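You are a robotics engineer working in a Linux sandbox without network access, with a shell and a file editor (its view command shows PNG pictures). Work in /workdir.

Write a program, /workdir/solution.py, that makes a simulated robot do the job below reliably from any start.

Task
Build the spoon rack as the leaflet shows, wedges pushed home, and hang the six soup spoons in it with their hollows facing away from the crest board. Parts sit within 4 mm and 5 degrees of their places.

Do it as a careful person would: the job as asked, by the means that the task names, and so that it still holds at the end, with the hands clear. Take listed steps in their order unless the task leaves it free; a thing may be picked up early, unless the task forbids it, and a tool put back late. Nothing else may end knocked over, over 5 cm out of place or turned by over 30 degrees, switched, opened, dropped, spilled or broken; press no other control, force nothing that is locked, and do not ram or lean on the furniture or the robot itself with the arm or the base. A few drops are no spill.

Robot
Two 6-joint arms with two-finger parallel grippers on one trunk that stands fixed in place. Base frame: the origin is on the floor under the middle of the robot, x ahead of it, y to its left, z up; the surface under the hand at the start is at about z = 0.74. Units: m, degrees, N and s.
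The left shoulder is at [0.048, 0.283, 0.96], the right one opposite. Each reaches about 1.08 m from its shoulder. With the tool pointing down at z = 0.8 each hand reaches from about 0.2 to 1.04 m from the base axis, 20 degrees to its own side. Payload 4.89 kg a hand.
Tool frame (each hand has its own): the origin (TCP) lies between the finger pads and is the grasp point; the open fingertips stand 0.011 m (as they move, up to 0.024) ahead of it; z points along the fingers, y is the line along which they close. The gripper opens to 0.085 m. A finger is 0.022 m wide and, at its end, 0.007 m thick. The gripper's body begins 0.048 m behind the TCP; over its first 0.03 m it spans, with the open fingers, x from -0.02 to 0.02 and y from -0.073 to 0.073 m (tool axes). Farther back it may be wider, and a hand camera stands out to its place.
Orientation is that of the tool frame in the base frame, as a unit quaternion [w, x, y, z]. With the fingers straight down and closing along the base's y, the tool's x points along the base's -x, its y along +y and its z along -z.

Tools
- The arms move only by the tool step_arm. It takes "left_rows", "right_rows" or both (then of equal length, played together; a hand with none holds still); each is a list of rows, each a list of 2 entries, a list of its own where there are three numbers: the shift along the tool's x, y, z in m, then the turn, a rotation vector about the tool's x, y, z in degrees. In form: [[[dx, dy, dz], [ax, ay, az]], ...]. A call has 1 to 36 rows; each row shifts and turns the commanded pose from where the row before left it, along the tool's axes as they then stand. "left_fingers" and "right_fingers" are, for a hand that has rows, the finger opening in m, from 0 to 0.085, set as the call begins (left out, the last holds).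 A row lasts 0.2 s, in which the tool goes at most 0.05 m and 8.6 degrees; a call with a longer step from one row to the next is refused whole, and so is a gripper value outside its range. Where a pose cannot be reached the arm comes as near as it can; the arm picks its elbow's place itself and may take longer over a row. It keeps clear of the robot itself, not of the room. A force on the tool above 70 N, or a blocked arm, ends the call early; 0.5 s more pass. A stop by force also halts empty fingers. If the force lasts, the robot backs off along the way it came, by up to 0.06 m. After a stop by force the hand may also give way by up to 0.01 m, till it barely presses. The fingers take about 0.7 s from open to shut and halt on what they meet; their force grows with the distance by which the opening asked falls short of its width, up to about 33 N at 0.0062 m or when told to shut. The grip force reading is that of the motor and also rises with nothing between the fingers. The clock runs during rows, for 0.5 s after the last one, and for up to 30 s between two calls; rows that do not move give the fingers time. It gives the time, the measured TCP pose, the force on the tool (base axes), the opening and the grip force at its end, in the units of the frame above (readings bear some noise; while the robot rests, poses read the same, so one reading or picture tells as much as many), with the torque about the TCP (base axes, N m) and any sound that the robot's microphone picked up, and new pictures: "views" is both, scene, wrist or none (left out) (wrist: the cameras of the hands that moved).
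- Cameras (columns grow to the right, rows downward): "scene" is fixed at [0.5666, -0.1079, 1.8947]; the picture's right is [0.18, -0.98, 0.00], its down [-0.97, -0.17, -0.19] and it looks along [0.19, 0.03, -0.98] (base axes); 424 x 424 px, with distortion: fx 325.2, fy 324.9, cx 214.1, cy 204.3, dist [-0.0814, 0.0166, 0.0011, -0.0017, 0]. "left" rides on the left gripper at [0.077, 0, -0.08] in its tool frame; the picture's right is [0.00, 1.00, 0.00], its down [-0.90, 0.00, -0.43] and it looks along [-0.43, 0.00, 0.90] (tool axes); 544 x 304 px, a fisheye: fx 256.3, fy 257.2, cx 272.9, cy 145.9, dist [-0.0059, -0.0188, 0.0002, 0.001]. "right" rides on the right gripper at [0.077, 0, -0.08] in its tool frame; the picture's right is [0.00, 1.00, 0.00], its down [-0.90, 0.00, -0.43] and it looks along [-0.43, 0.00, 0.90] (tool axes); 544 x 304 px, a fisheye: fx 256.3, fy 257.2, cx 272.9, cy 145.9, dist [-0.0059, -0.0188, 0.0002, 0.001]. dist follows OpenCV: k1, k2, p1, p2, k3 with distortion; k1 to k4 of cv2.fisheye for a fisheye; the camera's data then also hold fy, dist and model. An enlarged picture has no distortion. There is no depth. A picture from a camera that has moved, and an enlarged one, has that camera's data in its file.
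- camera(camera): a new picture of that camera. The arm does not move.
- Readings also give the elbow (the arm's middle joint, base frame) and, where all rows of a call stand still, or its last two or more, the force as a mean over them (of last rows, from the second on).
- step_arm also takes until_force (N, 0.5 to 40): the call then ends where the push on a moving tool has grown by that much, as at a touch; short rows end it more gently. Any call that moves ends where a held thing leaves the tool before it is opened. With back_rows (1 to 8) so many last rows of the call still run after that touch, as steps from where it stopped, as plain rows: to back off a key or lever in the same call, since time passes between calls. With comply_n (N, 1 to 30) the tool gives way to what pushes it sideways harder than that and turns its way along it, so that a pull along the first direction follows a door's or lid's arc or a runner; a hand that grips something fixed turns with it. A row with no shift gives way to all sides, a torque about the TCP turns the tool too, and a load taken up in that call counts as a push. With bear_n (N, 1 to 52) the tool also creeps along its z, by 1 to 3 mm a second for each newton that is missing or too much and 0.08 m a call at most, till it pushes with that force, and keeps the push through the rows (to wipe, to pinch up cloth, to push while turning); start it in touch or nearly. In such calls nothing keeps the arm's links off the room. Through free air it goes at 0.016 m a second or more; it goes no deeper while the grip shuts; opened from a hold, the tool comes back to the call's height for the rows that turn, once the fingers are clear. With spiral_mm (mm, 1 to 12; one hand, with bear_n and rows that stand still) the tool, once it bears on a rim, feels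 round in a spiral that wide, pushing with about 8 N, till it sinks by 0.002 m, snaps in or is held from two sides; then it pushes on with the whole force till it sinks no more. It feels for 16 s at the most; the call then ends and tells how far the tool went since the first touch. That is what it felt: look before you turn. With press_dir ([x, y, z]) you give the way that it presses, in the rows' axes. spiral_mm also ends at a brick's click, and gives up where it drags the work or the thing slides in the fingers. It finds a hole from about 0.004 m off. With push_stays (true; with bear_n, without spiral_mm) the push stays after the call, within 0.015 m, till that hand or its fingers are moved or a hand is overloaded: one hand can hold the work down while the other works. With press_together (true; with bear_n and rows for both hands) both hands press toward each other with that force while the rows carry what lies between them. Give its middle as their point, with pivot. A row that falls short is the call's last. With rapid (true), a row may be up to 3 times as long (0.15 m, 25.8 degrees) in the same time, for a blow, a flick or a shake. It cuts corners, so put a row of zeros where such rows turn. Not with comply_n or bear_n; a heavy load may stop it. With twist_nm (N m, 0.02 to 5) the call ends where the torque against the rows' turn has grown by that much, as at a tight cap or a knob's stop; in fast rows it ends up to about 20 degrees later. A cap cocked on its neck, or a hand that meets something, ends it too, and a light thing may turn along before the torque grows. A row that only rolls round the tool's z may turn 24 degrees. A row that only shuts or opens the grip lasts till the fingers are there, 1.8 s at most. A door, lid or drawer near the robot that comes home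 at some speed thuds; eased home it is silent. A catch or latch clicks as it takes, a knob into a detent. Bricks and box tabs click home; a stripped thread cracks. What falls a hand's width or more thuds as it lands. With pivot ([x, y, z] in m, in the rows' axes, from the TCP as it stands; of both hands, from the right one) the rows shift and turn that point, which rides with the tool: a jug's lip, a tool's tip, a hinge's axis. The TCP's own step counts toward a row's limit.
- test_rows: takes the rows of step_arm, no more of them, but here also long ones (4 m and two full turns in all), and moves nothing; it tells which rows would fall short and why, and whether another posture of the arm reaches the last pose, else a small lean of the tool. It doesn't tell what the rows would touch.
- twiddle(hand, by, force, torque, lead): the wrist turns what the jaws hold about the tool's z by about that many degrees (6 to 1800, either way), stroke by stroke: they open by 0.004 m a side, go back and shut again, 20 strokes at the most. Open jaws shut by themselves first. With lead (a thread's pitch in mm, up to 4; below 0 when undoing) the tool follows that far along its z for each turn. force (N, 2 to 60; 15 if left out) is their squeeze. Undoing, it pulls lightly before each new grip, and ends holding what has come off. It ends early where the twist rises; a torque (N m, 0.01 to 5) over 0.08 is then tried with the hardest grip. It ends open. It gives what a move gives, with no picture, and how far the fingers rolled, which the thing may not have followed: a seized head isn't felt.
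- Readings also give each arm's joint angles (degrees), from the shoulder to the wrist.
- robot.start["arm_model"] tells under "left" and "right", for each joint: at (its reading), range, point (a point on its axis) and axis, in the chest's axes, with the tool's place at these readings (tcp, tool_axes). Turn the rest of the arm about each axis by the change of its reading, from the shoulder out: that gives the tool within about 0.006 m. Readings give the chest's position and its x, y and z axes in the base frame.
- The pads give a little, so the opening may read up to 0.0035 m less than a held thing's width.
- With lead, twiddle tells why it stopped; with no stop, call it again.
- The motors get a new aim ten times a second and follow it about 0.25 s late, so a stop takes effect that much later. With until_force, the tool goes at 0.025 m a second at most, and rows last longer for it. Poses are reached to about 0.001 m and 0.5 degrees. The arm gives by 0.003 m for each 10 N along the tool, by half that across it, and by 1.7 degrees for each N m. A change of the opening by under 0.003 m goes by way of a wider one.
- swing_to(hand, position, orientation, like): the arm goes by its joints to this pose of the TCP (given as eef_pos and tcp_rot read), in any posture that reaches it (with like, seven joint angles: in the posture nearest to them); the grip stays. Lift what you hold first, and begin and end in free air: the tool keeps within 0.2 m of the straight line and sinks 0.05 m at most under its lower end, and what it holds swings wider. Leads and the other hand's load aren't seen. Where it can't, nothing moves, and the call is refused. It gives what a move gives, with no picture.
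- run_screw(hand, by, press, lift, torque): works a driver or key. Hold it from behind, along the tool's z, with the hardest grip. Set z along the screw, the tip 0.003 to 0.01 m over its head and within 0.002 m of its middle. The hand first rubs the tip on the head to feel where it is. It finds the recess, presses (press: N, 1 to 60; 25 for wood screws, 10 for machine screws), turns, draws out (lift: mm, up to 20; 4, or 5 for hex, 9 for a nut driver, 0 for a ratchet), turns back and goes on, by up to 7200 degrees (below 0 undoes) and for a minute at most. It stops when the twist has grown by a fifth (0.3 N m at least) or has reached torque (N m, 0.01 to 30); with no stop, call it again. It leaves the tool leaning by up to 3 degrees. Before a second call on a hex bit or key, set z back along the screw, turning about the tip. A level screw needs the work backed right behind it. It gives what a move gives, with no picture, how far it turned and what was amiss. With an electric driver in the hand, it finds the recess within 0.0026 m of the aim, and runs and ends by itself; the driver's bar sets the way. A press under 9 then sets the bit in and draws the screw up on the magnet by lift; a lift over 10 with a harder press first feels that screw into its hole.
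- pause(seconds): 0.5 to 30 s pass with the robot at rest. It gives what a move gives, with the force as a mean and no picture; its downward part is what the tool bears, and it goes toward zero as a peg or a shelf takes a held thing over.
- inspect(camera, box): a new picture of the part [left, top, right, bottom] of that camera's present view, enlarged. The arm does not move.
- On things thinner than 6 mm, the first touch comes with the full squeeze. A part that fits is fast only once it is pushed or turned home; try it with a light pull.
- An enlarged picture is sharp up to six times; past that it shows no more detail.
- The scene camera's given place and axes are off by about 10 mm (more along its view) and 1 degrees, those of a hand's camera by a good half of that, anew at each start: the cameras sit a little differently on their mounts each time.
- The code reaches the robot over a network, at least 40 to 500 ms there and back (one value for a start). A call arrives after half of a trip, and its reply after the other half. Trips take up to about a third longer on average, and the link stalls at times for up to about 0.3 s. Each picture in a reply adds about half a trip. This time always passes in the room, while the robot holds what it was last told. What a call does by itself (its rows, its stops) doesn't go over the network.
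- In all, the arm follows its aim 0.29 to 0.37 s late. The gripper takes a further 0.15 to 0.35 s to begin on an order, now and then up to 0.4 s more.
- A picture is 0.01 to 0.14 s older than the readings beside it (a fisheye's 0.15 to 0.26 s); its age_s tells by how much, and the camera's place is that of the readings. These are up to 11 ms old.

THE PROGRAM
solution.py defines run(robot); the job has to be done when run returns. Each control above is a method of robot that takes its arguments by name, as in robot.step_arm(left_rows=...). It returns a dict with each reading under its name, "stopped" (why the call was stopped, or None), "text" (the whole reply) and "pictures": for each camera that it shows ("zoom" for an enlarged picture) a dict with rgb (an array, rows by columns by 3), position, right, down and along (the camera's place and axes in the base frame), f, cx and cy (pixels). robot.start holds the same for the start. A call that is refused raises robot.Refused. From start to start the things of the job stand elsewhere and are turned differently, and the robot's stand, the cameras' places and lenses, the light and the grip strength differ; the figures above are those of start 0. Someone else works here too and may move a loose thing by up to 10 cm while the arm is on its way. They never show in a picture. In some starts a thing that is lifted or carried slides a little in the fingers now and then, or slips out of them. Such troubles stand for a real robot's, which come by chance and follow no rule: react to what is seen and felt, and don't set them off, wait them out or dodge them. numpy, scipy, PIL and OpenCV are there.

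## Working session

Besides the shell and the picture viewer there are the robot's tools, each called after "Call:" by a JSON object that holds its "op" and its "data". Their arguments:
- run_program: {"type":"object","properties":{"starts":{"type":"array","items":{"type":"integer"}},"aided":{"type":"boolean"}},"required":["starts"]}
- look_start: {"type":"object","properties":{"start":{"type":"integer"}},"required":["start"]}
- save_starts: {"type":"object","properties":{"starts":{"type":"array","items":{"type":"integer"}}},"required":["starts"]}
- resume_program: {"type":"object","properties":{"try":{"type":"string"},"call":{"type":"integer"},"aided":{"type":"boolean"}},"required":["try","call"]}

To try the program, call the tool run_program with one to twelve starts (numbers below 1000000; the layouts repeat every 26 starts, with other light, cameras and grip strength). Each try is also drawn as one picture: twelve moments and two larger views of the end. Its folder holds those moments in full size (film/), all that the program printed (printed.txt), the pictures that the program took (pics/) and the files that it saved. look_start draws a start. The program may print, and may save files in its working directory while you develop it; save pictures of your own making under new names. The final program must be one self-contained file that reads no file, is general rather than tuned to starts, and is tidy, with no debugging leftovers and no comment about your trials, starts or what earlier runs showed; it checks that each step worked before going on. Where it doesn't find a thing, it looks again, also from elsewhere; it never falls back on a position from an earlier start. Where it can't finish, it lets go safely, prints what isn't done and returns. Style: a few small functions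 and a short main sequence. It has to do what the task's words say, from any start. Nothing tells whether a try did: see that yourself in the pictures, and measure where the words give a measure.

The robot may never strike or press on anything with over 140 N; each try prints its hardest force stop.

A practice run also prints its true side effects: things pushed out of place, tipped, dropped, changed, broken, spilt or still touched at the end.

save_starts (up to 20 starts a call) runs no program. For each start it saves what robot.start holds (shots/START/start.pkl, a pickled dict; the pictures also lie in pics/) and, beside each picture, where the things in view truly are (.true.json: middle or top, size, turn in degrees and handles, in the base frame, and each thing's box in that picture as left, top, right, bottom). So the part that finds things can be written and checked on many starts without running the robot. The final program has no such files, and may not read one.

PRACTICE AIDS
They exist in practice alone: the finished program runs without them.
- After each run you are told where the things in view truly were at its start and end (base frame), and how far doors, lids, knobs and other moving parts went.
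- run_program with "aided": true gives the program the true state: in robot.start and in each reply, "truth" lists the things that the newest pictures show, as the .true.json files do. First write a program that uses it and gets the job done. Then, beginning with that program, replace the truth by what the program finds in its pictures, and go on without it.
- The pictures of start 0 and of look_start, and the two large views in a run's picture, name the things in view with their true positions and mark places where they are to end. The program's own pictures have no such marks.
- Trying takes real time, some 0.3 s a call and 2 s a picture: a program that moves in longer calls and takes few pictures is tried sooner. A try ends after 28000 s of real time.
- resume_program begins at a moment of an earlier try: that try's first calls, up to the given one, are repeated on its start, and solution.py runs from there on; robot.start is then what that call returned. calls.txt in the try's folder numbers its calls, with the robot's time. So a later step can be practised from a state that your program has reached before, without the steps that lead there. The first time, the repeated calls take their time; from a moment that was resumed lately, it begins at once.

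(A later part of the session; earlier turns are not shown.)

```bash
cd /workdir && sed -n '1625,2372p' runs/029_start159/log.txt | grep -E "^==|!!| - (grasp|locate)|found" | grep -v "== build" | cut -c1-200; echo; sed -n '365,575p' runs/029_start158/log.txt | grep -vE "carry z|fit (side|foot)" | cut -c1-190 | awk 'NR>20' | head -90
```

```text
 - locate long ash spoon [ 677.3 -232.2  759.9] #862 cpu341
 - grasp long ash spoon right w25 at[46  0 -5] lean0 tw0 bank0 cam[ 1. -0.] cost 0.0 to seat #866 cpu343
!! TROUBLE the long ash spoon has turned in the fingers
== review  #876 cpu344
  found lo[ 816 -505  752] lo[ 709 -418  761] lo[766 329 999] sh[ 729 -325  756] sh[ 959 -311  749] sh[666 151 746] we[738 153 746] sp[ 889 -341  743] sp[ 713 -340  743]
== fill 9 a long spoon #890 cpu367
!! TROUBLE no grip brings the long ash spoon nearer to its place
== review  #890 cpu367
!! TROUBLE the long ash spoon slipped out of the right hand
  found lo[ 816 -505  752] lo[ 709 -418  761] lo[ 677 -232  760] sh[ 729 -325  756] sh[ 959 -311  749] sh[666 151 746] we[738 153 746] sp[ 889 -341  743] sp[ 713 -340  743]
== review  #904 cpu369
  found lo[ 816 -505  752] lo[ 709 -418  761] sh[ 729 -325  756] sh[ 959 -311  749] sh[666 151 746] we[738 153 746] sp[ 890 -341  743] sp[ 713 -339  743] lo[ 677 -232  760]
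== fill 9 a long spoon #930 cpu431
 - locate long ash spoon [ 709.3 -418.4  760.6] #930 cpu434
 - grasp long ash spoon right w25 at[46  0 -5] lean0 tw0 bank0 cam[ 1. -0.] cost 1.1 to seat #934 cpu435
== fill 10 a long spoon #956 cpu437
 - locate long ash spoon [ 677.  -231.8  760. ] #956 cpu439
!! TROUBLE the long ash spoon is not where it was
== review  #961 cpu440
  found lo[ 816 -505  752] sh[ 729 -325  756] sh[ 959 -311  749] sh[666 151 746] we[738 153 746] sp[ 890 -341  743] sp[ 713 -340  743] lo[ 754 -112  777]
== fill 10 a long spoon #980 cpu483
 - locate long ash spoon [ 815.9 -505.3  752.3] #980 cpu485
 - grasp long ash spoon right w25 at[39  0  2] lean40 tw25 bank0 cam[-1.  0.] cost 46.1 to [680.7 376.8 -76.6] #984 cpu487
 - locate long ash spoon [694.8 317.4 746. ] #997 cpu490
 - grasp long ash spoon left w16 at[122   0  -7] lean130 tw0 bank0 cam[ 1. -0.] cost 38.7 to [993.9  26.1 110.1] #1002 cpu491
 - locate long ash spoon [961.1  77.5 746. ] #1013 cpu494
 - grasp long ash spoon left w25 at[34  0 -5] lean122 tw25 bank0 cam[-1.  0.] cost 48.4 to [940.3 183.7  77.9] #1017 cpu495
 - locate long ash spoon [944.7 244.6 746. ] #1029 cpu497
 - grasp long ash spoon left w25 at[46  0 -5] lean0 tw0 bank0 cam[ 1. -0.] cost 0.2 to seat #1033 cpu498
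== fill 11 a long spoon #1054 cpu499
 - locate long ash spoon [ 754.4 -111.5  777. ] #1054 cpu501
!! TROUBLE the long ash spoon is not where it was
== review  #1058 cpu502
  found sh[ 729 -325  756] sh[ 959 -311  749] sh[666 151 746] we[738 153 746] sp[ 889 -341  743] sp[ 713 -340  743]
== fill 11 a long spoon #1092 cpu561
!! TROUBLE a long spoon was not found
== review  #1092 cpu561
  found sh[ 729 -325  756] sh[ 959 -311  749] sh[666 151 746] we[738 153 746] sp[ 889 -341  743] sp[ 712 -339  743] lo[768 -33 775]
== fill 11 a long spoon #1114 cpu607
 - locate long ash spoon [767.8 -32.8 775. ] #1114 cpu609
!! NUDGED long ash spoon [ 755.9 -100.2    1.9] -> [719.2 -88.9   0.9]
 - locate long ash spoon [748.2 -35.3 765. ] #1126 cpu612
!! TROUBLE the long ash spoon is not where it was
== review  #1130 cpu612
  found sh[ 729 -325  756] sh[ 959 -311  749] sh[666 151 746] we[738 153 746] sp[ 889 -340  743] sp[ 712 -340  743]
!! TROUBLE the long ash spoon is not in its place
!! SKIPPED a long spoon

   fit shelf [69] sup 0.55 seen 263 [-0.2 -0.1 -0.4 -0.1 -0.3 -0. ] TRUE-belief [  0.1 -40.5   0.2] yaw -0.4 tilt 0/1 
   fit shelf [67, 68, 69] sup 0.61 seen 890 [-0.2 -0.1 -0.3 -1.  -0.2  0. ] TRUE-belief [  0.1 -40.5   0.1] yaw -0.5 tilt 0/0 
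     r #227 t693 n7  {'until_force': 5} at [ 680.8 -133.1  790.6] err [ 0.  -1.8 -0.8] 0.2 F [ 0.4 -0.2  0.5] w58.1   
     r #228 t694 n1  {'until_force': 5} at [ 681.  -131.7  791. ] err [ 0.1 -1.9 -0.7] 0.2 F [-0.2  1.   0.3] w58.1   
     r #229 t697 n5  {'until_force': 5} at [ 680.9 -124.3  779.6] err [ 0.1 -1.5 -0. ] 0.2 F [ 0.4  0.7 -0.4] w58.1   
     r #230 t699 n1 open 0.0  at [ 681.  -124.4  779.6] err [ 0.2 -1.6 -0. ] 0.2 F [-0.3  0.2 -0.1] w44.1   
     r #231 t701 n6   at [ 680.8 -125.7  813.6] err [-0.  -2.9 -0. ] 0.2 F [-0.6  0.4  0. ] w44.1   
 - insert  #231 cpu133
     r #232 t708 n24   at [888.2 -79.2 988. ] err [-1.8 -2.3 -0.4] 0.2 F [ 0.2  0.2 -0.6] w44.1   
 - peck 0 0 #232 cpu133
   fit shelf [70] sup 0.48 seen 213 [ 2.1 -0.1 -0.   0.2  0.7 -0. ] TRUE-belief [  4.3 -38.5   0.9] yaw -0.2 tilt 0/1 
   fit shelf [70] sup 0.53 seen 243 [-11.8  -0.1   7.   -0.6   0.    0.2] TRUE-belief [  6.5 -54.1  -0.2] yaw -0.4 tilt 0/1 
     r #234 t711 n6  {'until_force': 5} at [891.7 -75.  967.7] err [ 0.8  0.6 -0.1] 0.3 F [ 0.5  0.6 -0.6] w44.1   
     r #235 t713 n1  {'until_force': 5} at [890.1 -76.3 967.5] err [ 0.3  0.5 -0.1] 0.2 F [ 0.1  0.7 -0.2] w44.1   
     r #236 t716 n10  {'until_force': 5} at [891.4 -77.  954.7] err [ 1.6 -0.3  1.1] 0.8 F [-0.2  0.2  2.9] w44.1   
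   fit shelf [71] sup 0.48 seen 213 [-0.6  0.2  0.1  0.2  3.4 -0.1] TRUE-belief [  4.5 -40.1   3.2] yaw 0.3 tilt 4/4 
   fit shelf [71] sup 0.39 seen 200 [-7.4  0.4  1.7 -0.8  6.1  2.4] TRUE-belief [  6.  -45.7   1.6] yaw 1.9 tilt 4/7 
     r #238 t722 n18  {'until_force': 10} at [891.8 -79.5 926.2] err [ 1.9 -2.9  0.1] 2.4 F [0.2 0.8 0.3] w44.1 stopped in row 18 (right hand): the force on the tool changed by as mu  
     r #239 t724 n1 open 54.0  at [891.6 -79.1 926.6] err [ 1.7 -2.5  0.5] 2.7 F [0.8 0.  1.9] w54.0   
     r #240 t726 n4   at [894.4 -97.4 960.8] err [ 2.3 -0.7  0.2] 2.4 F [-0.2  0.8  0.5] w54.0   
 - verify shelf #241 cpu134
     r #242 t730 n11   at [ 857.9  -52.  1029.9] err [ 1.   3.  -0.6] 2.2 F [-0.4  0.3  0.8] w54.0   
   fit shelf [72, 73] sup 0.27 seen 516 [-0.2 -0.8 -0.1 -0.1 -0.2  0.1] TRUE-belief [  1.8 -39.4 -34.7] yaw 0.9 tilt 51/1 
   fit shelf [72, 73] sup 0.29 seen 500 [ 1.2  3.5  3.6 -0.1 -0.5  0. ] TRUE-belief [  6.3 -40.2 -44.4] yaw 1.0 tilt 51/1 
   fit shelf [72, 73] sup 0.28 seen 515 [-1.3  2.8  3.3 -0.2 -0.3 -0.3] TRUE-belief [  5.3 -37.7 -50.1] yaw 1.3 tilt 51/1 
   fit shelf [72, 73] sup 0.32 seen 516 [-2.3  2.8 -1.8  0.   0.5 -0.1] TRUE-belief [  5.1 -36.7 -51. ] yaw 1.1 tilt 51/0 
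     r #244 t736 n12   at [ 807.2  -88.9 1003.5] err [ 1.2 -1.   0.1] 1.1 F [-0.1  0.4 -0.3] w54.0   
   fit shelf [73, 74] sup 0.23 seen 604 [0.1 4.1 1.2 0.5 1.4 1.5] TRUE-belief [  6.9 -39.1 -36. ] yaw -0.7 tilt 51/1 
   fit shelf [73, 74] sup 0.26 seen 629 [ 0.7  4.  -0.6 -0.1  0.7 -0.2] TRUE-belief [  6.8 -39.6 -40.2] yaw 1.1 tilt 51/1 
   fit shelf [73, 74] sup 0.25 seen 653 [ 0.1  2.9  1.3 -0.3  0.1 -0.1] TRUE-belief [  5.7 -39.1 -48.1] yaw 1.0 tilt 51/0 
   fit shelf [73, 74] sup 0.29 seen 703 [-0.4  2.1  3.   0.2 -0.8 -0.4] TRUE-belief [  4.9 -38.7 -55.8] yaw 1.3 tilt 51/1 
     r #246 t743 n17   at [ 814.1  -48.2 1007.5] err [ 0.9  0.8 -0.9] 0.4 F [ 0.4  0.4 -0.2] w54.0   
   fit shelf [74, 75] sup 0.20 seen 694 [ 1.5 -0.6  0.8  1.   1.   0. ] TRUE-belief [  2.3 -41.3 -35.6] yaw 0.8 tilt 51/1 
   fit shelf [74, 75] sup 0.17 seen 717 [-0.7  0.3 -0.9 -0.3  0.  -0.1] TRUE-belief [  3.  -39.  -39.9] yaw 0.9 tilt 51/0 
   fit shelf [74, 75] sup 0.16 seen 745 [ 0.3  0.   0.5 -0.   0.2 -0.2] TRUE-belief [  2.8 -40.  -47.3] yaw 1.0 tilt 51/0 
   fit shelf [74, 75] sup 0.20 seen 797 [ 0.9  2.7  3.4  0.6 -0.4 -1. ] TRUE-belief [  5.5 -40.2 -56.2] yaw 1.8 tilt 51/1 
     r #248 t750 n20   at [ 883.3 -143.6 1013.3] err [ 0.6 -0.   0.9] 0.3 F [-0.1  0.1 -0.6] w54.0   
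   fit shelf [75, 76] sup 0.18 seen 589 [ 1.8  0.3 -1.3 -0.2 -0.7 -0.2] TRUE-belief [  3.2 -41.4 -33.6] yaw 1.1 tilt 51/1 
   fit shelf [75, 76] sup 0.20 seen 611 [-0.8  4.6 -1.8  0.  -1.1  0.7] TRUE-belief [  7.1 -38.3 -38.9] yaw 0.2 tilt 51/1 
   fit shelf [75, 76] sup 0.18 seen 630 [-0.2 -0.1 -0.1  0.5  0.5 -0.3] TRUE-belief [  2.5 -39.4 -46.7] yaw 1.2 tilt 51/0 
   fit shelf [75, 76] sup 0.22 seen 655 [ 1.8  0.8  1.6  0.3 -1.6  0.1] TRUE-belief [  3.6 -41.3 -54.4] yaw 0.8 tilt 51/2 
  TRUE rack: sh[ 41.7  11.  109. ] y1 t51 sh[  2.1 -40.6  94. ] y0 t0
!! TROUBLE the shelf is not in its place
== review  #249 cpu137
     r #250 t755 n10   at [ 839.  -536.4 1056.3] err [ 4.1 -3.2 -1. ] 0.3 F [ 0.1 -0.5  0.6] w54.0   
     r #252 t759 n4   at [ 863.1 -421.5 1057.7] err [-0.9 -3.2  0.4] 0.5 F [ 0.2 -0.3  0.2] w54.0   
     r #254 t762 n4   at [ 887.5 -287.  1057.2] err [-0.7  2.1 -0.1] 0.1 F [ 0.   1.2 -0.5] w54.0   
     r #256 t766 n4   at [ 887.2 -150.3 1055.5] err [-0.2  2.5  2.7] 0.2 F [ 0.1  1.  -0.6] w54.0   
     r #258 t769 n5   at [ 785.7   32.2 1038.7] err [-3.8  0.2 -0.2] 0.3 F [ 0.5  0.4 -0.2] w54.0   
     r #260 t772 n3   at [ 834.7  146.8 1043.6] err [-0.7  1.3  1.1] 0.3 F [-0.2  0.1  0.2] w54.0   
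     r #262 t775 n3   at [785.4 228.3 998. ] err [-0.3 -1.  -0.8] 0.2 F [-0.7  0.2 -0.3] w54.0   
  found lo[ 740 -435  761] lo[ 724 -572  752] lo[697 298 746] sh[ 932 -414  760] sh[ 901 -510  762] sh[ 918 -609  749] we[734 167 746] we[721 100 747] we[851 348 746] we[706  40 746] sp[ 909
== build  #263 cpu172
 - verify side #263 cpu172
     r #264 t810 n13   at [ 859.1 -154.5  970.8] err [ 2.2  2.9 -0.2] 0.4 F [ 0.4 -0.5 -0.6] w54.0   
     r #266 t815 n12   at [ 809.2 -187.3  942.8] err [ 3.6  0.8 -1.2] 0.1 F [ 0.1 -0.5  0.2] w54.0   
  TRUE rack: si[102.    1.6  85. ] y0 t1 si[-98.5   2.   85. ] y0 t1
 - verify side #267 cpu173
  TRUE rack: si[102.    1.6  85. ] y0 t1 si[-98.5   2.   85. ] y0 t1
 - verify shelf #267 cpu174
   fit shelf [84, 85] sup 0.74 seen 317 [-0.1  0.2  0.9  0.  -0.  -0.1] TRUE-belief [ 0.8 -0.1 -0.6] yaw -0.1 tilt 0/0 
   fit shelf [84, 85] sup 0.74 seen 317 [-0.1  0.2 -5.   0.1 -0.1 -0.1] TRUE-belief [ 0.8 -0.1 -0.7] yaw -0.1 tilt 0/0 
   fit shelf [84, 85] sup 0.44 seen 318 [ 0.9 -2.2 -2.2 -0.4 -0.2 -0.1] TRUE-belief [-1.5 -1.4 -9.4] yaw -0.1 tilt 0/1 
   fit shelf [84, 85] sup 0.43 seen 319 [ 0.8 -2.9 -5.8 -0.9 -1.4 -0.5] TRUE-belief [ -2.2  -1.4 -11.8] yaw 0.3 tilt 0/2 
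  TRUE rack: sh[ 41.7  11.  109. ] y1 t51 sh[  2.1 -40.6  94. ] y0 t0
== fill 3 the upper shelf #267 cpu174
 - locate shelf [ 680.9 -116.5  759.9] #267 cpu174
     r #268 t820 n5   at [ 651.2 -125.8  921.4] err [ 1.1  0.4 -0.7] 0.2 F [0.  0.3 0.5] w54.0   
     r #270 t825 n9   at [ 745.1 -101.2  912. ] err [-0.2 -0.7  0.6] 0.1 F [ 0.9 -0.3 -0.4] w54.0   
   fit shelf [86, 87] sup 0.19 seen 697 [-2.1 -0.7  5.9  1.  -1.4  0.7] TRUE-belief [154.5  41.6  90.1] yaw 5.9 tilt 0/2 
   fit shelf [86, 87] sup 0.19 seen 691 [-1.9 -0.7  6.   1.  -1.5  0.6] TRUE-belief [154.5  41.4  90. ] yaw 5.9 tilt 0/2 
   fit shelf [86, 87] sup 0.23 seen 713 [-1.9 -2.7  4.7  0.3 -0.5 -0.4] TRUE-belief [150.8  41.4  92.7] yaw 7.1 tilt 0/22 
   fit shelf [86, 87] sup 0.23 seen 686 [-2.6 -3.6  5.8  8.3  0.5  0.2] TRUE-belief [153.9  42.1  89.3] yaw 6.5 tilt 0/14 
   fit shelf [86, 87] sup 0.19 seen 673 [ 1.1  0.5  9.2 -3.9  0.3 -0.3] TRUE-belief [149.2  38.4  89.1] yaw 6.5 tilt 0/40 
   fit shelf [86, 87] sup 0.20 seen 663 [-2.7 -6.8  6.5 21.4  0.3  0.1] TRUE-belief [154.8  42.2  86.6] yaw 6.6 tilt 0/23 
   fit shelf [86, 87] sup 0.28 seen 615 [-1.1 -1.3  5.3 -7.1  0.5 -0. ] TRUE-belief [153.1 136.7  90.9] yaw 6.6 tilt 0/7 
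   fit shelf [86, 87] sup 0.27 seen 653 [ 4.7 -1.2  4.8 -6.5 -0.8 -1.2] TRUE-belief [153.3 118.8  91.3] yaw 7.7 tilt 0/7 
   fit shelf [86, 87] sup 0.26 seen 647 [ 6.8 -1.8  3.6 -0.4 -0.9 -1.1] TRUE-belief [152.9 104.8  92.5] yaw 7.6 tilt 0/1 
   fit shelf [86, 87] sup 0.20 seen 672 [-2.4 -0.8  6.5 -4.3 -1.   0.4] TRUE-belief [153.8 102.   89.6] yaw 6.1 tilt 0/4 
   fit shelf [86, 87] sup 0.18 seen 708 [ 3.4 -1.1  7.2 -5.2 -2.2 -0.5] TRUE-belief [153.7  84.1  88.9] yaw 6.9 tilt 0/6 
   fit shelf [86, 87] sup 0.24 seen 722 [ 3.6 -1.4  4.1 -4.7  0.4  0.1] TRUE-belief [153.5  71.9  92. ] yaw 6.5 tilt 0/5 
   fit shelf [86, 87] sup 0.19 seen 718 [ 2.7 -0.6  7.2 -5.8 -1.4  0.5] TRUE-belief [154.4  60.9  88.9] yaw 6.0 tilt 0/6 
   fit shelf [86, 87] sup 0.19 seen 700 [-3.7 -0.9  5.6  0.5 -1.7  0.6] TRUE-belief [154.1  55.3  90.5] yaw 6.0 tilt 0/2 
   fit shelf [86, 87] sup 0.25 seen 667 [ 0.5 -1.3  3.2 -3.1  0.6  0.2] TRUE-belief [153.9  27.   92.8] yaw 6.4 tilt 0/3 
   fit shelf [86, 87] sup 0.21 seen 657 [ 0.9 -0.3  6.9 -0.9 -1.8  0.7] TRUE-belief [155.   14.7  89.1] yaw 5.8 tilt 0/2 
   fit shelf [86, 87] sup 0.19 seen 649 [-3.3 -0.3  7.3 -1.  -2.2  0.7] TRUE-belief [155.1   6.9  88.7] yaw 5.8 tilt 0/2 
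   fit shelf [86, 87] sup 0.20 seen 642 [-1.4 -0.2  7.8 -1.1  0.3  0.1] TRUE-belief [155.4  -7.   88.1] yaw 6.5 tilt 0/1 
   fit shelf [86, 87] sup 0.19 seen 644 [-1.3 -1.6  1.7  2.6  0.7  0.1] TRUE-belief [154.  -19.2  94.3] yaw 6.5 tilt 0/3 
   fit shelf [86, 87] sup 0.18 seen 624 [-1.4 -0.3  6.4  3.   0.8  0. ] TRUE-belief [155.4 -31.   89.6] yaw 6.5 tilt 0/3 
   fit shelf [86, 87] sup 0.19 seen 617 [-3.  -0.3  6.3  2.9  0.8  0. ] TRUE-belief [155.5 -41.5  89.6] yaw 6.5 tilt 0/3 
```

```bash
cd /workdir && sed -n '350,386p' runs/029_start158/log.txt | grep -vE "carry z|fit (side|foot)" | cut -c1-150; sed -n '1625,1668p' runs/029_start159/log.txt | grep -vE "carry z|fit (side|foot)" | cut -c1-170 | sed -n 10,34p; sed -n 127,262p src/30_vision.py
```

```text
     r #215 t664 n17  {'until_force': 10} at [834.8 -71.6 875. ] err [0.4 0.1 5.2] 0.4 F [0.2 0.2 6.6] w43.9   
     r #216 t666 n1 open 54.0  at [834.8 -71.6 875.1] err [0.4 0.1 5.3] 0.3 F [ 0.9  0.5 -0.4] w53.9   
     r #217 t668 n4   at [833.  -66.1 908.2] err [ 0.1 -1.  -1. ] 0.3 F [-0.1 -0.3  1.4] w53.9   
 - verify shelf #218 cpu130
     r #219 t673 n12   at [806.2 -30.7 974.5] err [ 0.5 -0.1  1. ] 0.1 F [0.  0.3 0.3] w53.9   
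   fit shelf [65, 66] sup 0.75 seen 666 [-0.1 -0.   0.  -0.7  0.2 -0.1] TRUE-belief [ 0.7 -0.6  0.3] yaw -0.0 tilt 0/1 
   fit shelf [65, 66] sup 0.75 seen 669 [-0.1 -0.  -5.9 -0.7  0.2 -0.1] TRUE-belief [ 0.7 -0.6  0.3] yaw -0.0 tilt 0/1 
   fit shelf [65, 66] sup 0.41 seen 663 [ 1.3 -0.3 -7.2  1.5 -2.3 -0.4] TRUE-belief [ 0.6 -2.  -4.5] yaw 0.3 tilt 0/3 
   fit shelf [65, 66] sup 0.39 seen 656 [-0.7  2.6 -2.1  0.4 -0.5 -0. ] TRUE-belief [  3.3   0.4 -15.6] yaw -0.1 tilt 0/1 
  TRUE rack: sh[  1.1 -40.4  94. ] y0 t0
== fill 3 the upper shelf #220 cpu130
 - locate shelf [ 680.8 -157.1  760.4] #220 cpu130
     r #221 t678 n6   at [708.7 -86.1 911.1] err [-0.6  1.6  3.3] 0.2 F [0.1 0.2 0.1] w53.9   
     r #223 t682 n10   at [ 760.9 -169.9  903.7] err [ 0.3 -1.1 -1.1] 0.1 F [-0.2  0.8  0.4] w53.9   
   fit shelf [67, 68] sup 0.55 seen 687 [ 0.1 -0.4 11.3  0.8 -0.6 -0.4] TRUE-belief [ -0.2   0.  -11.7] yaw -0.0 tilt 0/1 
   fit shelf [67, 68] sup 0.44 seen 580 [-8.2  0.5 10.1  1.4  0.1  0.1] TRUE-belief [ -0.3 104.3 -10.9] yaw -0.5 tilt 0/2 
   fit shelf [67, 68] sup 0.43 seen 618 [-0.6  0.6  9.8  1.6 -0.2 -0.1] TRUE-belief [ -0.   84.7 -10.6] yaw -0.4 tilt 0/3 
   fit shelf [67, 68] sup 0.49 seen 621 [ 0.3 -0.   2.5  6.  -0.1  0. ] TRUE-belief [-0.4 71.8 -3.1] yaw -0.5 tilt 0/7 
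   fit shelf [67, 68] sup 0.48 seen 650 [ 4.9  0.5 10.1  0.8 -0.2 -0.1] TRUE-belief [  0.1  55.2 -10.7] yaw -0.4 tilt 0/2 
   fit shelf [67, 68] sup 0.49 seen 669 [-0.9 -0.3 11.5  0.3 -0.5 -0.3] TRUE-belief [ -0.7  49.  -12.1] yaw -0.2 tilt 0/1 
   fit shelf [67, 68] sup 0.51 seen 665 [-4.   0.   2.3  6.  -0.1  0. ] TRUE-belief [-0.1 40.1 -2.9] yaw -0.5 tilt 0/7 
   fit shelf [67, 68] sup 0.48 seen 697 [-5.6  0.5 10.   1.2 -0.1 -0.1] TRUE-belief [  0.3  29.7 -10.6] yaw -0.3 tilt 0/2 
   fit shelf [67, 68] sup 0.50 seen 697 [ 1.5 -0.  10.9  0.7 -0.6 -0.4] TRUE-belief [ -0.1  10.6 -11.3] yaw -0.1 tilt 0/2 
   fit shelf [67, 68] sup 0.54 seen 684 [-9.1 -0.1 10.9  0.6 -0.7 -0.4] TRUE-belief [ -0.   -2.8 -11.3] yaw -0.0 tilt 0/2 
   fit shelf [67, 68] sup 0.48 seen 671 [-4.4 -0.3 11.3  0.3 -0.5 -0.4] TRUE-belief [ -0.1 -19.5 -11.7] yaw -0.0 tilt 0/1 
   fit shelf [67, 68] sup 0.46 seen 652 [ 3.9 -1.  12.5 -0.3  0.2  0. ] TRUE-belief [ -0.7 -39.9 -12.8] yaw -0.5 tilt 0/1 
   fit shelf [67, 68] sup 0.60 seen 631 [-7.2 -0.3 -0.   0.  -0.1  0. ] TRUE-belief [  0.3 -40.6  -0.2] yaw -0.5 tilt 0/1 
   fit shelf [67, 68] sup 0.47 seen 638 [-0.9 -0.4 11.3  0.6 -0.7 -0.6] TRUE-belief [  0.1 -59.  -11.5] yaw 0.1 tilt 0/2 
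   fit shelf [67, 68] sup 0.43 seen 614 [ 4.4 -0.5 11.5  0.5 -0.8 -0.7] TRUE-belief [  0.1 -76.3 -11.6] yaw 0.2 tilt 0/2 
   fit shelf [67, 68] sup 0.39 seen 607 [-3.7 -0.8 12.1 -0.2 -0.1 -0.2] TRUE-belief [ -0.2 -80.2 -12.2] yaw -0.2 tilt 0/1 
   fit shelf [67, 68] sup 0.43 seen 572 [ 3.9 -0.7 11.7  0.2 -0.8 -0.7] TRUE-belief [  0.1 -99.9 -11.7] yaw 0.2 tilt 0/1 
 - grasp shelf right w44 at[3 0 0] lean30 tw0 bank0 cam[-1.  0.] cost 0.4 to seat #224 cpu133
     r #225 t689 n12 open 58.0  at [ 681.6 -143.3  813.5] err [-0.3  0.4 -0.5] 0.2 F [ 0.2 -0.5  0.3] w58.1   
   fit shelf [69] sup 0.55 seen 263 [-0.2 -0.1 -0.4 -0.1 -0.3 -0. ] TRUE-belief [  0.1 -40.5   0.2] yaw -0.4 tilt 0/1 
   fit shelf [67, 68, 69] sup 0.61 seen 890 [-0.2 -0.1 -0.3 -1.  -0.2  0. ] TRUE-belief [  0.1 -40.5   0.1] yaw -0.5 tilt 0/0 
   fit long ash spoon [229, 230] sup 0.59 seen 290 [ 0.3  0.9 -0.4 22.1  0.6  0.1] TRUE-belief [-0.9  0.6  0. ] yaw 0.3 tilt 5/22 roll -22 afloat -1.8
   fit long ash spoon [229, 230] sup 0.52 seen 296 [-0.2 -0.  -0.  -0.   0.  -0.1] TRUE-belief [-1.  0. -1.] yaw 0.4 tilt 5/0 roll 0 afloat 0.0
 - grasp long ash spoon right w25 at[46  0 -5] lean0 tw0 bank0 cam[ 1. -0.] cost 0.0 to seat #866 cpu343
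     r #867 t2181 n5 open 41.0  at [ 692.1 -233.5  820. ] err [ 0.1 -1.4  1.5] 0.2 F [-0.6  0.3 -0.5] w41.2   
   fit long ash spoon [231] sup 0.66 seen 150 [ 1.6 -0.4 -1.7  0.3 -1.6  0.2] TRUE-belief [ 0.5 -0.4  0.7] yaw 0.2 tilt 5/2 roll 0 afloat -1.4
   fit long ash spoon [229, 230, 231] sup 0.62 seen 447 [-0.  -0.2 -1.6 -0.1 -3.1  0.1] TRUE-belief [-1.1 -0.2  0.6] yaw 0.3 tilt 5/3 roll -0 afloat -0.9
   fit long ash spoon [229, 230, 231] sup 0.52 seen 448 [ 0.  -0.  -0.   0.   0.  -0.1] TRUE-belief [-1.  -0.2 -1. ] yaw 0.4 tilt 5/0 roll -0 afloat 0.0
     r #869 t2185 n7  {'until_force': 5} at [ 692.6 -231.2  791.7] err [ 0.5  0.1 -0.2] 0.4 F [-0.1 -0.8 -0.4] w41.2   
     r #870 t2186 n1  {'until_force': 5} at [ 692.2 -232.8  792.8] err [ 0.6 -1.   0.4] 0.4 F [ 0.1 -0.5 -0.3] w41.2   
     r #871 t2188 n5  {'until_force': 5} at [ 691.6 -230.7  777.6] err [-0.   1.1 -0.8] 0.4 F [-1.2  0.   0.4] w41.2   
     r #872 t2189 n1  {'until_force': 5} at [ 692.8 -232.7  778.5] err [ 0.8  0.3 -0.8] 0.4 F [-0.7  0.5  0.6] w41.2   
     r #873 t2191 n1 open 0.0  at [ 692.8 -232.6  778.6] err [ 0.8  0.4 -0.7] 0.4 F [0.3 0.9 0.7] w25.3   
     r #874 t2193 n6   at [ 691.3 -233.8  812.5] err [-0.7 -0.8 -0.8] 0.4 F [ 0.1 -1.1 -1.1] w25.3   
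 - insert  #874 cpu343
     r #875 t2197 n17   at [ 819.2 -119.  1039.3] err [-2.  -0.4 -2.5] 0.3 F [ 0.7  0.1 -0.5] w25.3   
 - peck 0 0 #875 cpu344
   fit long ash spoon [232] sup 0.62 seen 109 [ 1.  -0.1  1.5 -0.1  5.9 -0.2] TRUE-belief [0.8 0.2 0.7] yaw 0.6 tilt 85/84 
!! TROUBLE the long ash spoon has turned in the fingers
== review  #876 cpu344
     r #877 t2206 n30   at [ 776.7 -334.3 1045.4] err [1.2 1.1 2.9] 0.2 F [ 0.9  0.7 -0.4] w24.3   
     r #879 t2209 n3   at [ 772.6 -233.1 1046.9] err [ 1.8  2.  -0.6] 0.2 F [-0.5  0.7 -0.3] w24.3   
     r #881 t2212 n8   at [ 832.8 -106.3 1063.6] err [ 0.1 -0.  -1.1] 0.2 F [-0.8  0.4 -0.4] w22.7   
     r #883 t2215 n4   at [ 842.3   24.8 1066.7] err [ 2.2 -0.9  2. ] 0.4 F [ 0.4  0.  -0.2] w22.7   
     r #885 t2218 n3   at [ 827.2   74.6 1048.3] err [-2.9 -1.2  0.8] 0.2 F [-0.4  0.4 -0.7] w22.7   
     r #887 t2221 n4   at [ 788.5  240.6 1039.5] err [-1.9  0.1 -3. ] 0.3 F [0.3 0.8 0.3] w22.7   
class Edges:
    """The edges of some things that a view should show, and how the picture changes across each."""

    def __init__(self, view, things, others, reach):
        self.view, self.offsets = view, np.arange(-reach, reach + 0.1, 0.5)
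        points, tangents = np.concatenate([self.facing(thing) for thing in things], 1)
        shown = sample(view.usable, view.pixels(points)[None])[0] > 0.9 if len(points) else np.zeros(0, bool)
        for other in others + [thing for thing in things if not thing.shape.bowl]:
            shown[shown] = ~other.hides(points[shown], view.eye)
        self.points, self.pixels = points[shown], view.pixels(points[shown])
        along = view.pixels(self.points + tangents[shown]) - self.pixels
        self.normals = unit(along[:, ::-1] * (1, -1))
        self.weights = np.clip(norm(along, axis=1), 0.1, 1)
        self.slopes = np.zeros((0, len(self.offsets)))
        if shown.any():
            steps = np.arange(-reach - 0.5, reach + 0.6, 0.5)[:, None]
            across = self.pixels[:, None] + steps * self.normals[:, None]
            profile = sum(sample(view.levels, across + k * unit(along)[:, None]) for k in (-1.5, 0, 1.5)) / 3
            change = norm(profile[:, 2:] - profile[:, :-2], axis=2) * (sample(view.usable, across)[:, 1:-1] > 0.9)
            self.slopes = change / (12 + 0.06 * profile[:, 1:-1].mean(2))
            for a, b in spatial.cKDTree(self.pixels).query_pairs(2.5):
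                if norm(self.points[a] - self.points[b]) > 6:
                    self.weights[[a, b]] = np.minimum(self.weights[[a, b]], 0.3)

    def facing(self, thing):
        shape = thing.shape
        towards = unit(carry(inv(thing.pose), self.view.eye) - shape.points)
        first, second = np.einsum("nfk,nk->fn", shape.faces, towards)
        chosen = first * second < 0 if shape.bowl else np.maximum(first, second) > 0.03
        return carry(thing.pose, shape.points[chosen]), shape.tangents[chosen] @ thing.pose[:3, :3].T

    def nearest(self):
        """For each edge sample the offset of the picture's edge and how marked it is."""
        rows = np.arange(len(self.slopes))
        index = np.argmax((self.slopes * np.exp(-0.7 * (self.offsets / self.offsets[-1]) ** 2))[:, 1:-1], 1) + 1
        before, peak, after = (self.slopes[rows, index + k] for k in (-1, 0, 1))
        fine = np.clip(0.5 * (before - after) / np.minimum(before - 2 * peak + after, -1e-6), -1, 1)
        marked = np.clip((peak - 0.12) / 0.3, 0, 1) * (peak >= np.maximum(before, after))
        return self.offsets[index] + 0.5 * fine, marked


class Fit:
    """Moves things as one piece, about and along the axes of a pivot, till their edges lie on those in the views.

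    Afterwards support is the share of the edges found, seen their length in samples, and motion what was done.
    """

    def __init__(self, things, views, spread, others=(), pivot=None):
        self.things, self.views, self.spread = things, views, np.array(spread, float)
        self.others = [other for other in others if other not in things]
        self.pivot = things[0].pose @ pose(*things[0].shape.centre) if pivot is None else pivot
        self.start, self.state = [thing.pose for thing in things], np.zeros(6)
        self.motion, self.support, self.seen = np.eye(4), 0, 0
        edges, rates = self.observe(2)
        if len(rates) < 12:
            return
        reach = np.clip(np.percentile(norm(rates * self.spread, axis=1), 80) * 2.5, 4, 60)
        self.search(*self.observe(np.ceil(reach)))
        for reach in (5, 3, 2.5, 2.5):
            self.refine(*self.observe(reach), reach / 4)

    def moved(self, state):
        return self.pivot @ pose(*state) @ inv(self.pivot)

    def place(self, state):
        self.state, self.motion = state, self.moved(state)
        for thing, start in zip(self.things, self.start):
            thing.pose = self.motion @ start

    def observe(self, reach):
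        """The edges in all views, and by how many pixels each moves across itself with each of the six numbers."""
        edges = [Edges(view, self.things, self.others, reach) for view in self.views]
        steps = [self.moved(self.state + 0.1 * axis) @ inv(self.motion) for axis in np.eye(6)]
        rates = [np.stack([((e.view.pixels(carry(step, e.points)) - e.pixels) * e.normals).sum(1) * 10
                           for step in steps], 1) for e in edges]
        return edges, np.concatenate(rates)

    def search(self, edges, rates):
        """Draws poses ever closer round those whose edges match best."""
        slopes, weights = (np.concatenate([getattr(e, name) for e in edges]) for name in ("slopes", "weights"))
        every = slice(None, None, len(slopes) // 500 + 1)
        slopes, weights, rates = slopes[every], weights[every], rates[every] * self.spread
        marks = slopes / (slopes + 0.6)
        marks = np.pad(marks - marks.mean(1, keepdims=True), ((0, 0), (1, 1))) * weights[:, None]
        width, random = marks.shape[1], np.random.default_rng(0)
        draws = random.normal(size=(4000, 6)) * 1.2
        for blur in np.geomspace(max(width / 24, 2), 1.5, 6):
            blurred = ndimage.gaussian_filter1d(marks, blur, axis=1) * blur ** 0.5
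            index = np.clip(np.rint(2 * draws @ rates.T + width // 2), 0, width - 1).astype(int)
            score = blurred[np.arange(len(marks)), index].sum(1) / weights.sum() - 0.004 * (draws ** 2).sum(1)
            best = draws[np.argsort(-score)[:40]]
            pairs = best[random.integers(40, size=(3, 1500))]
            draws = np.r_[best, pairs[0] + 0.5 * (pairs[1] - pairs[2]) * random.random((1500, 1))]
        self.place(best[0] * self.spread)

    def refine(self, edges, rates, scale):
        offsets, marked = np.concatenate([e.nearest() for e in edges], 1)
        weights, step = np.concatenate([e.weights for e in edges]), np.zeros(6)
        rates, state = rates * self.spread, self.state / np.maximum(self.spread, 1e-9)
        for _ in range(5):
            trust = weights * marked / (1 + ((offsets - rates @ step) / scale) ** 2)
            step = np.linalg.solve(rates.T * trust @ rates + np.eye(6), rates.T @ (trust * offsets) - state)
        self.place(self.state + step * self.spread)
        self.seen = weights.sum()
        self.support = (weights * marked * (abs(offsets - rates @ step) < 1.3)).sum() / max(self.seen, 8)


def calibrate(views, foot):
    """Finds the errors of the hand cameras, and the foot's pose, from views of the foot from many sides."""
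    sightings, foot.pose = [], flat(foot.pose, FOOT.thick)
    for view in views:
        alone = Thing(FOOT, foot.pose)
        if Fit([alone], [view], UNCALIBRATED).support > 0.45:
            edges = Edges(view, [alone], [], 2.5)
            offsets, marked = edges.nearest()
            good = marked * edges.weights > 0.4
            found = edges.pixels + offsets[:, None] * edges.normals
            sightings.append((view, carry(inv(alone.pose), edges.points[good]), found[good], edges.normals[good]))
    lenses = list(dict.fromkeys(view.lens for view in views))

    def misses(state):
        where, errors = foot.pose @ pose(*state[:2], rz=state[2]), state[3:].reshape(-1, 7)
        pixels = [((view.pixels(carry(where, points), errors[lenses.index(view.lens)]) - found) * normals).sum(1)
                  for view, points, found, normals in sightings]
        return np.concatenate(pixels + [(errors / (5, 5, 5, 0.6, 0.6, 0.6, 0.15)).ravel()])

    start = np.concatenate([np.zeros(3)] + [lens.error for lens in lenses])
    result = optimize.least_squares(misses, start, loss="soft_l1", f_scale=0.5)
    foot.pose = foot.pose @ pose(*result.x[:2], rz=result.x[2])
    for lens, error in zip(lenses, result.x[3:].reshape(-1, 7)):
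        lens.error, lens.calibrated = error, sum(view.lens is lens for view, *_ in sightings) >= 4
    return np.median(abs(result.fun))
```

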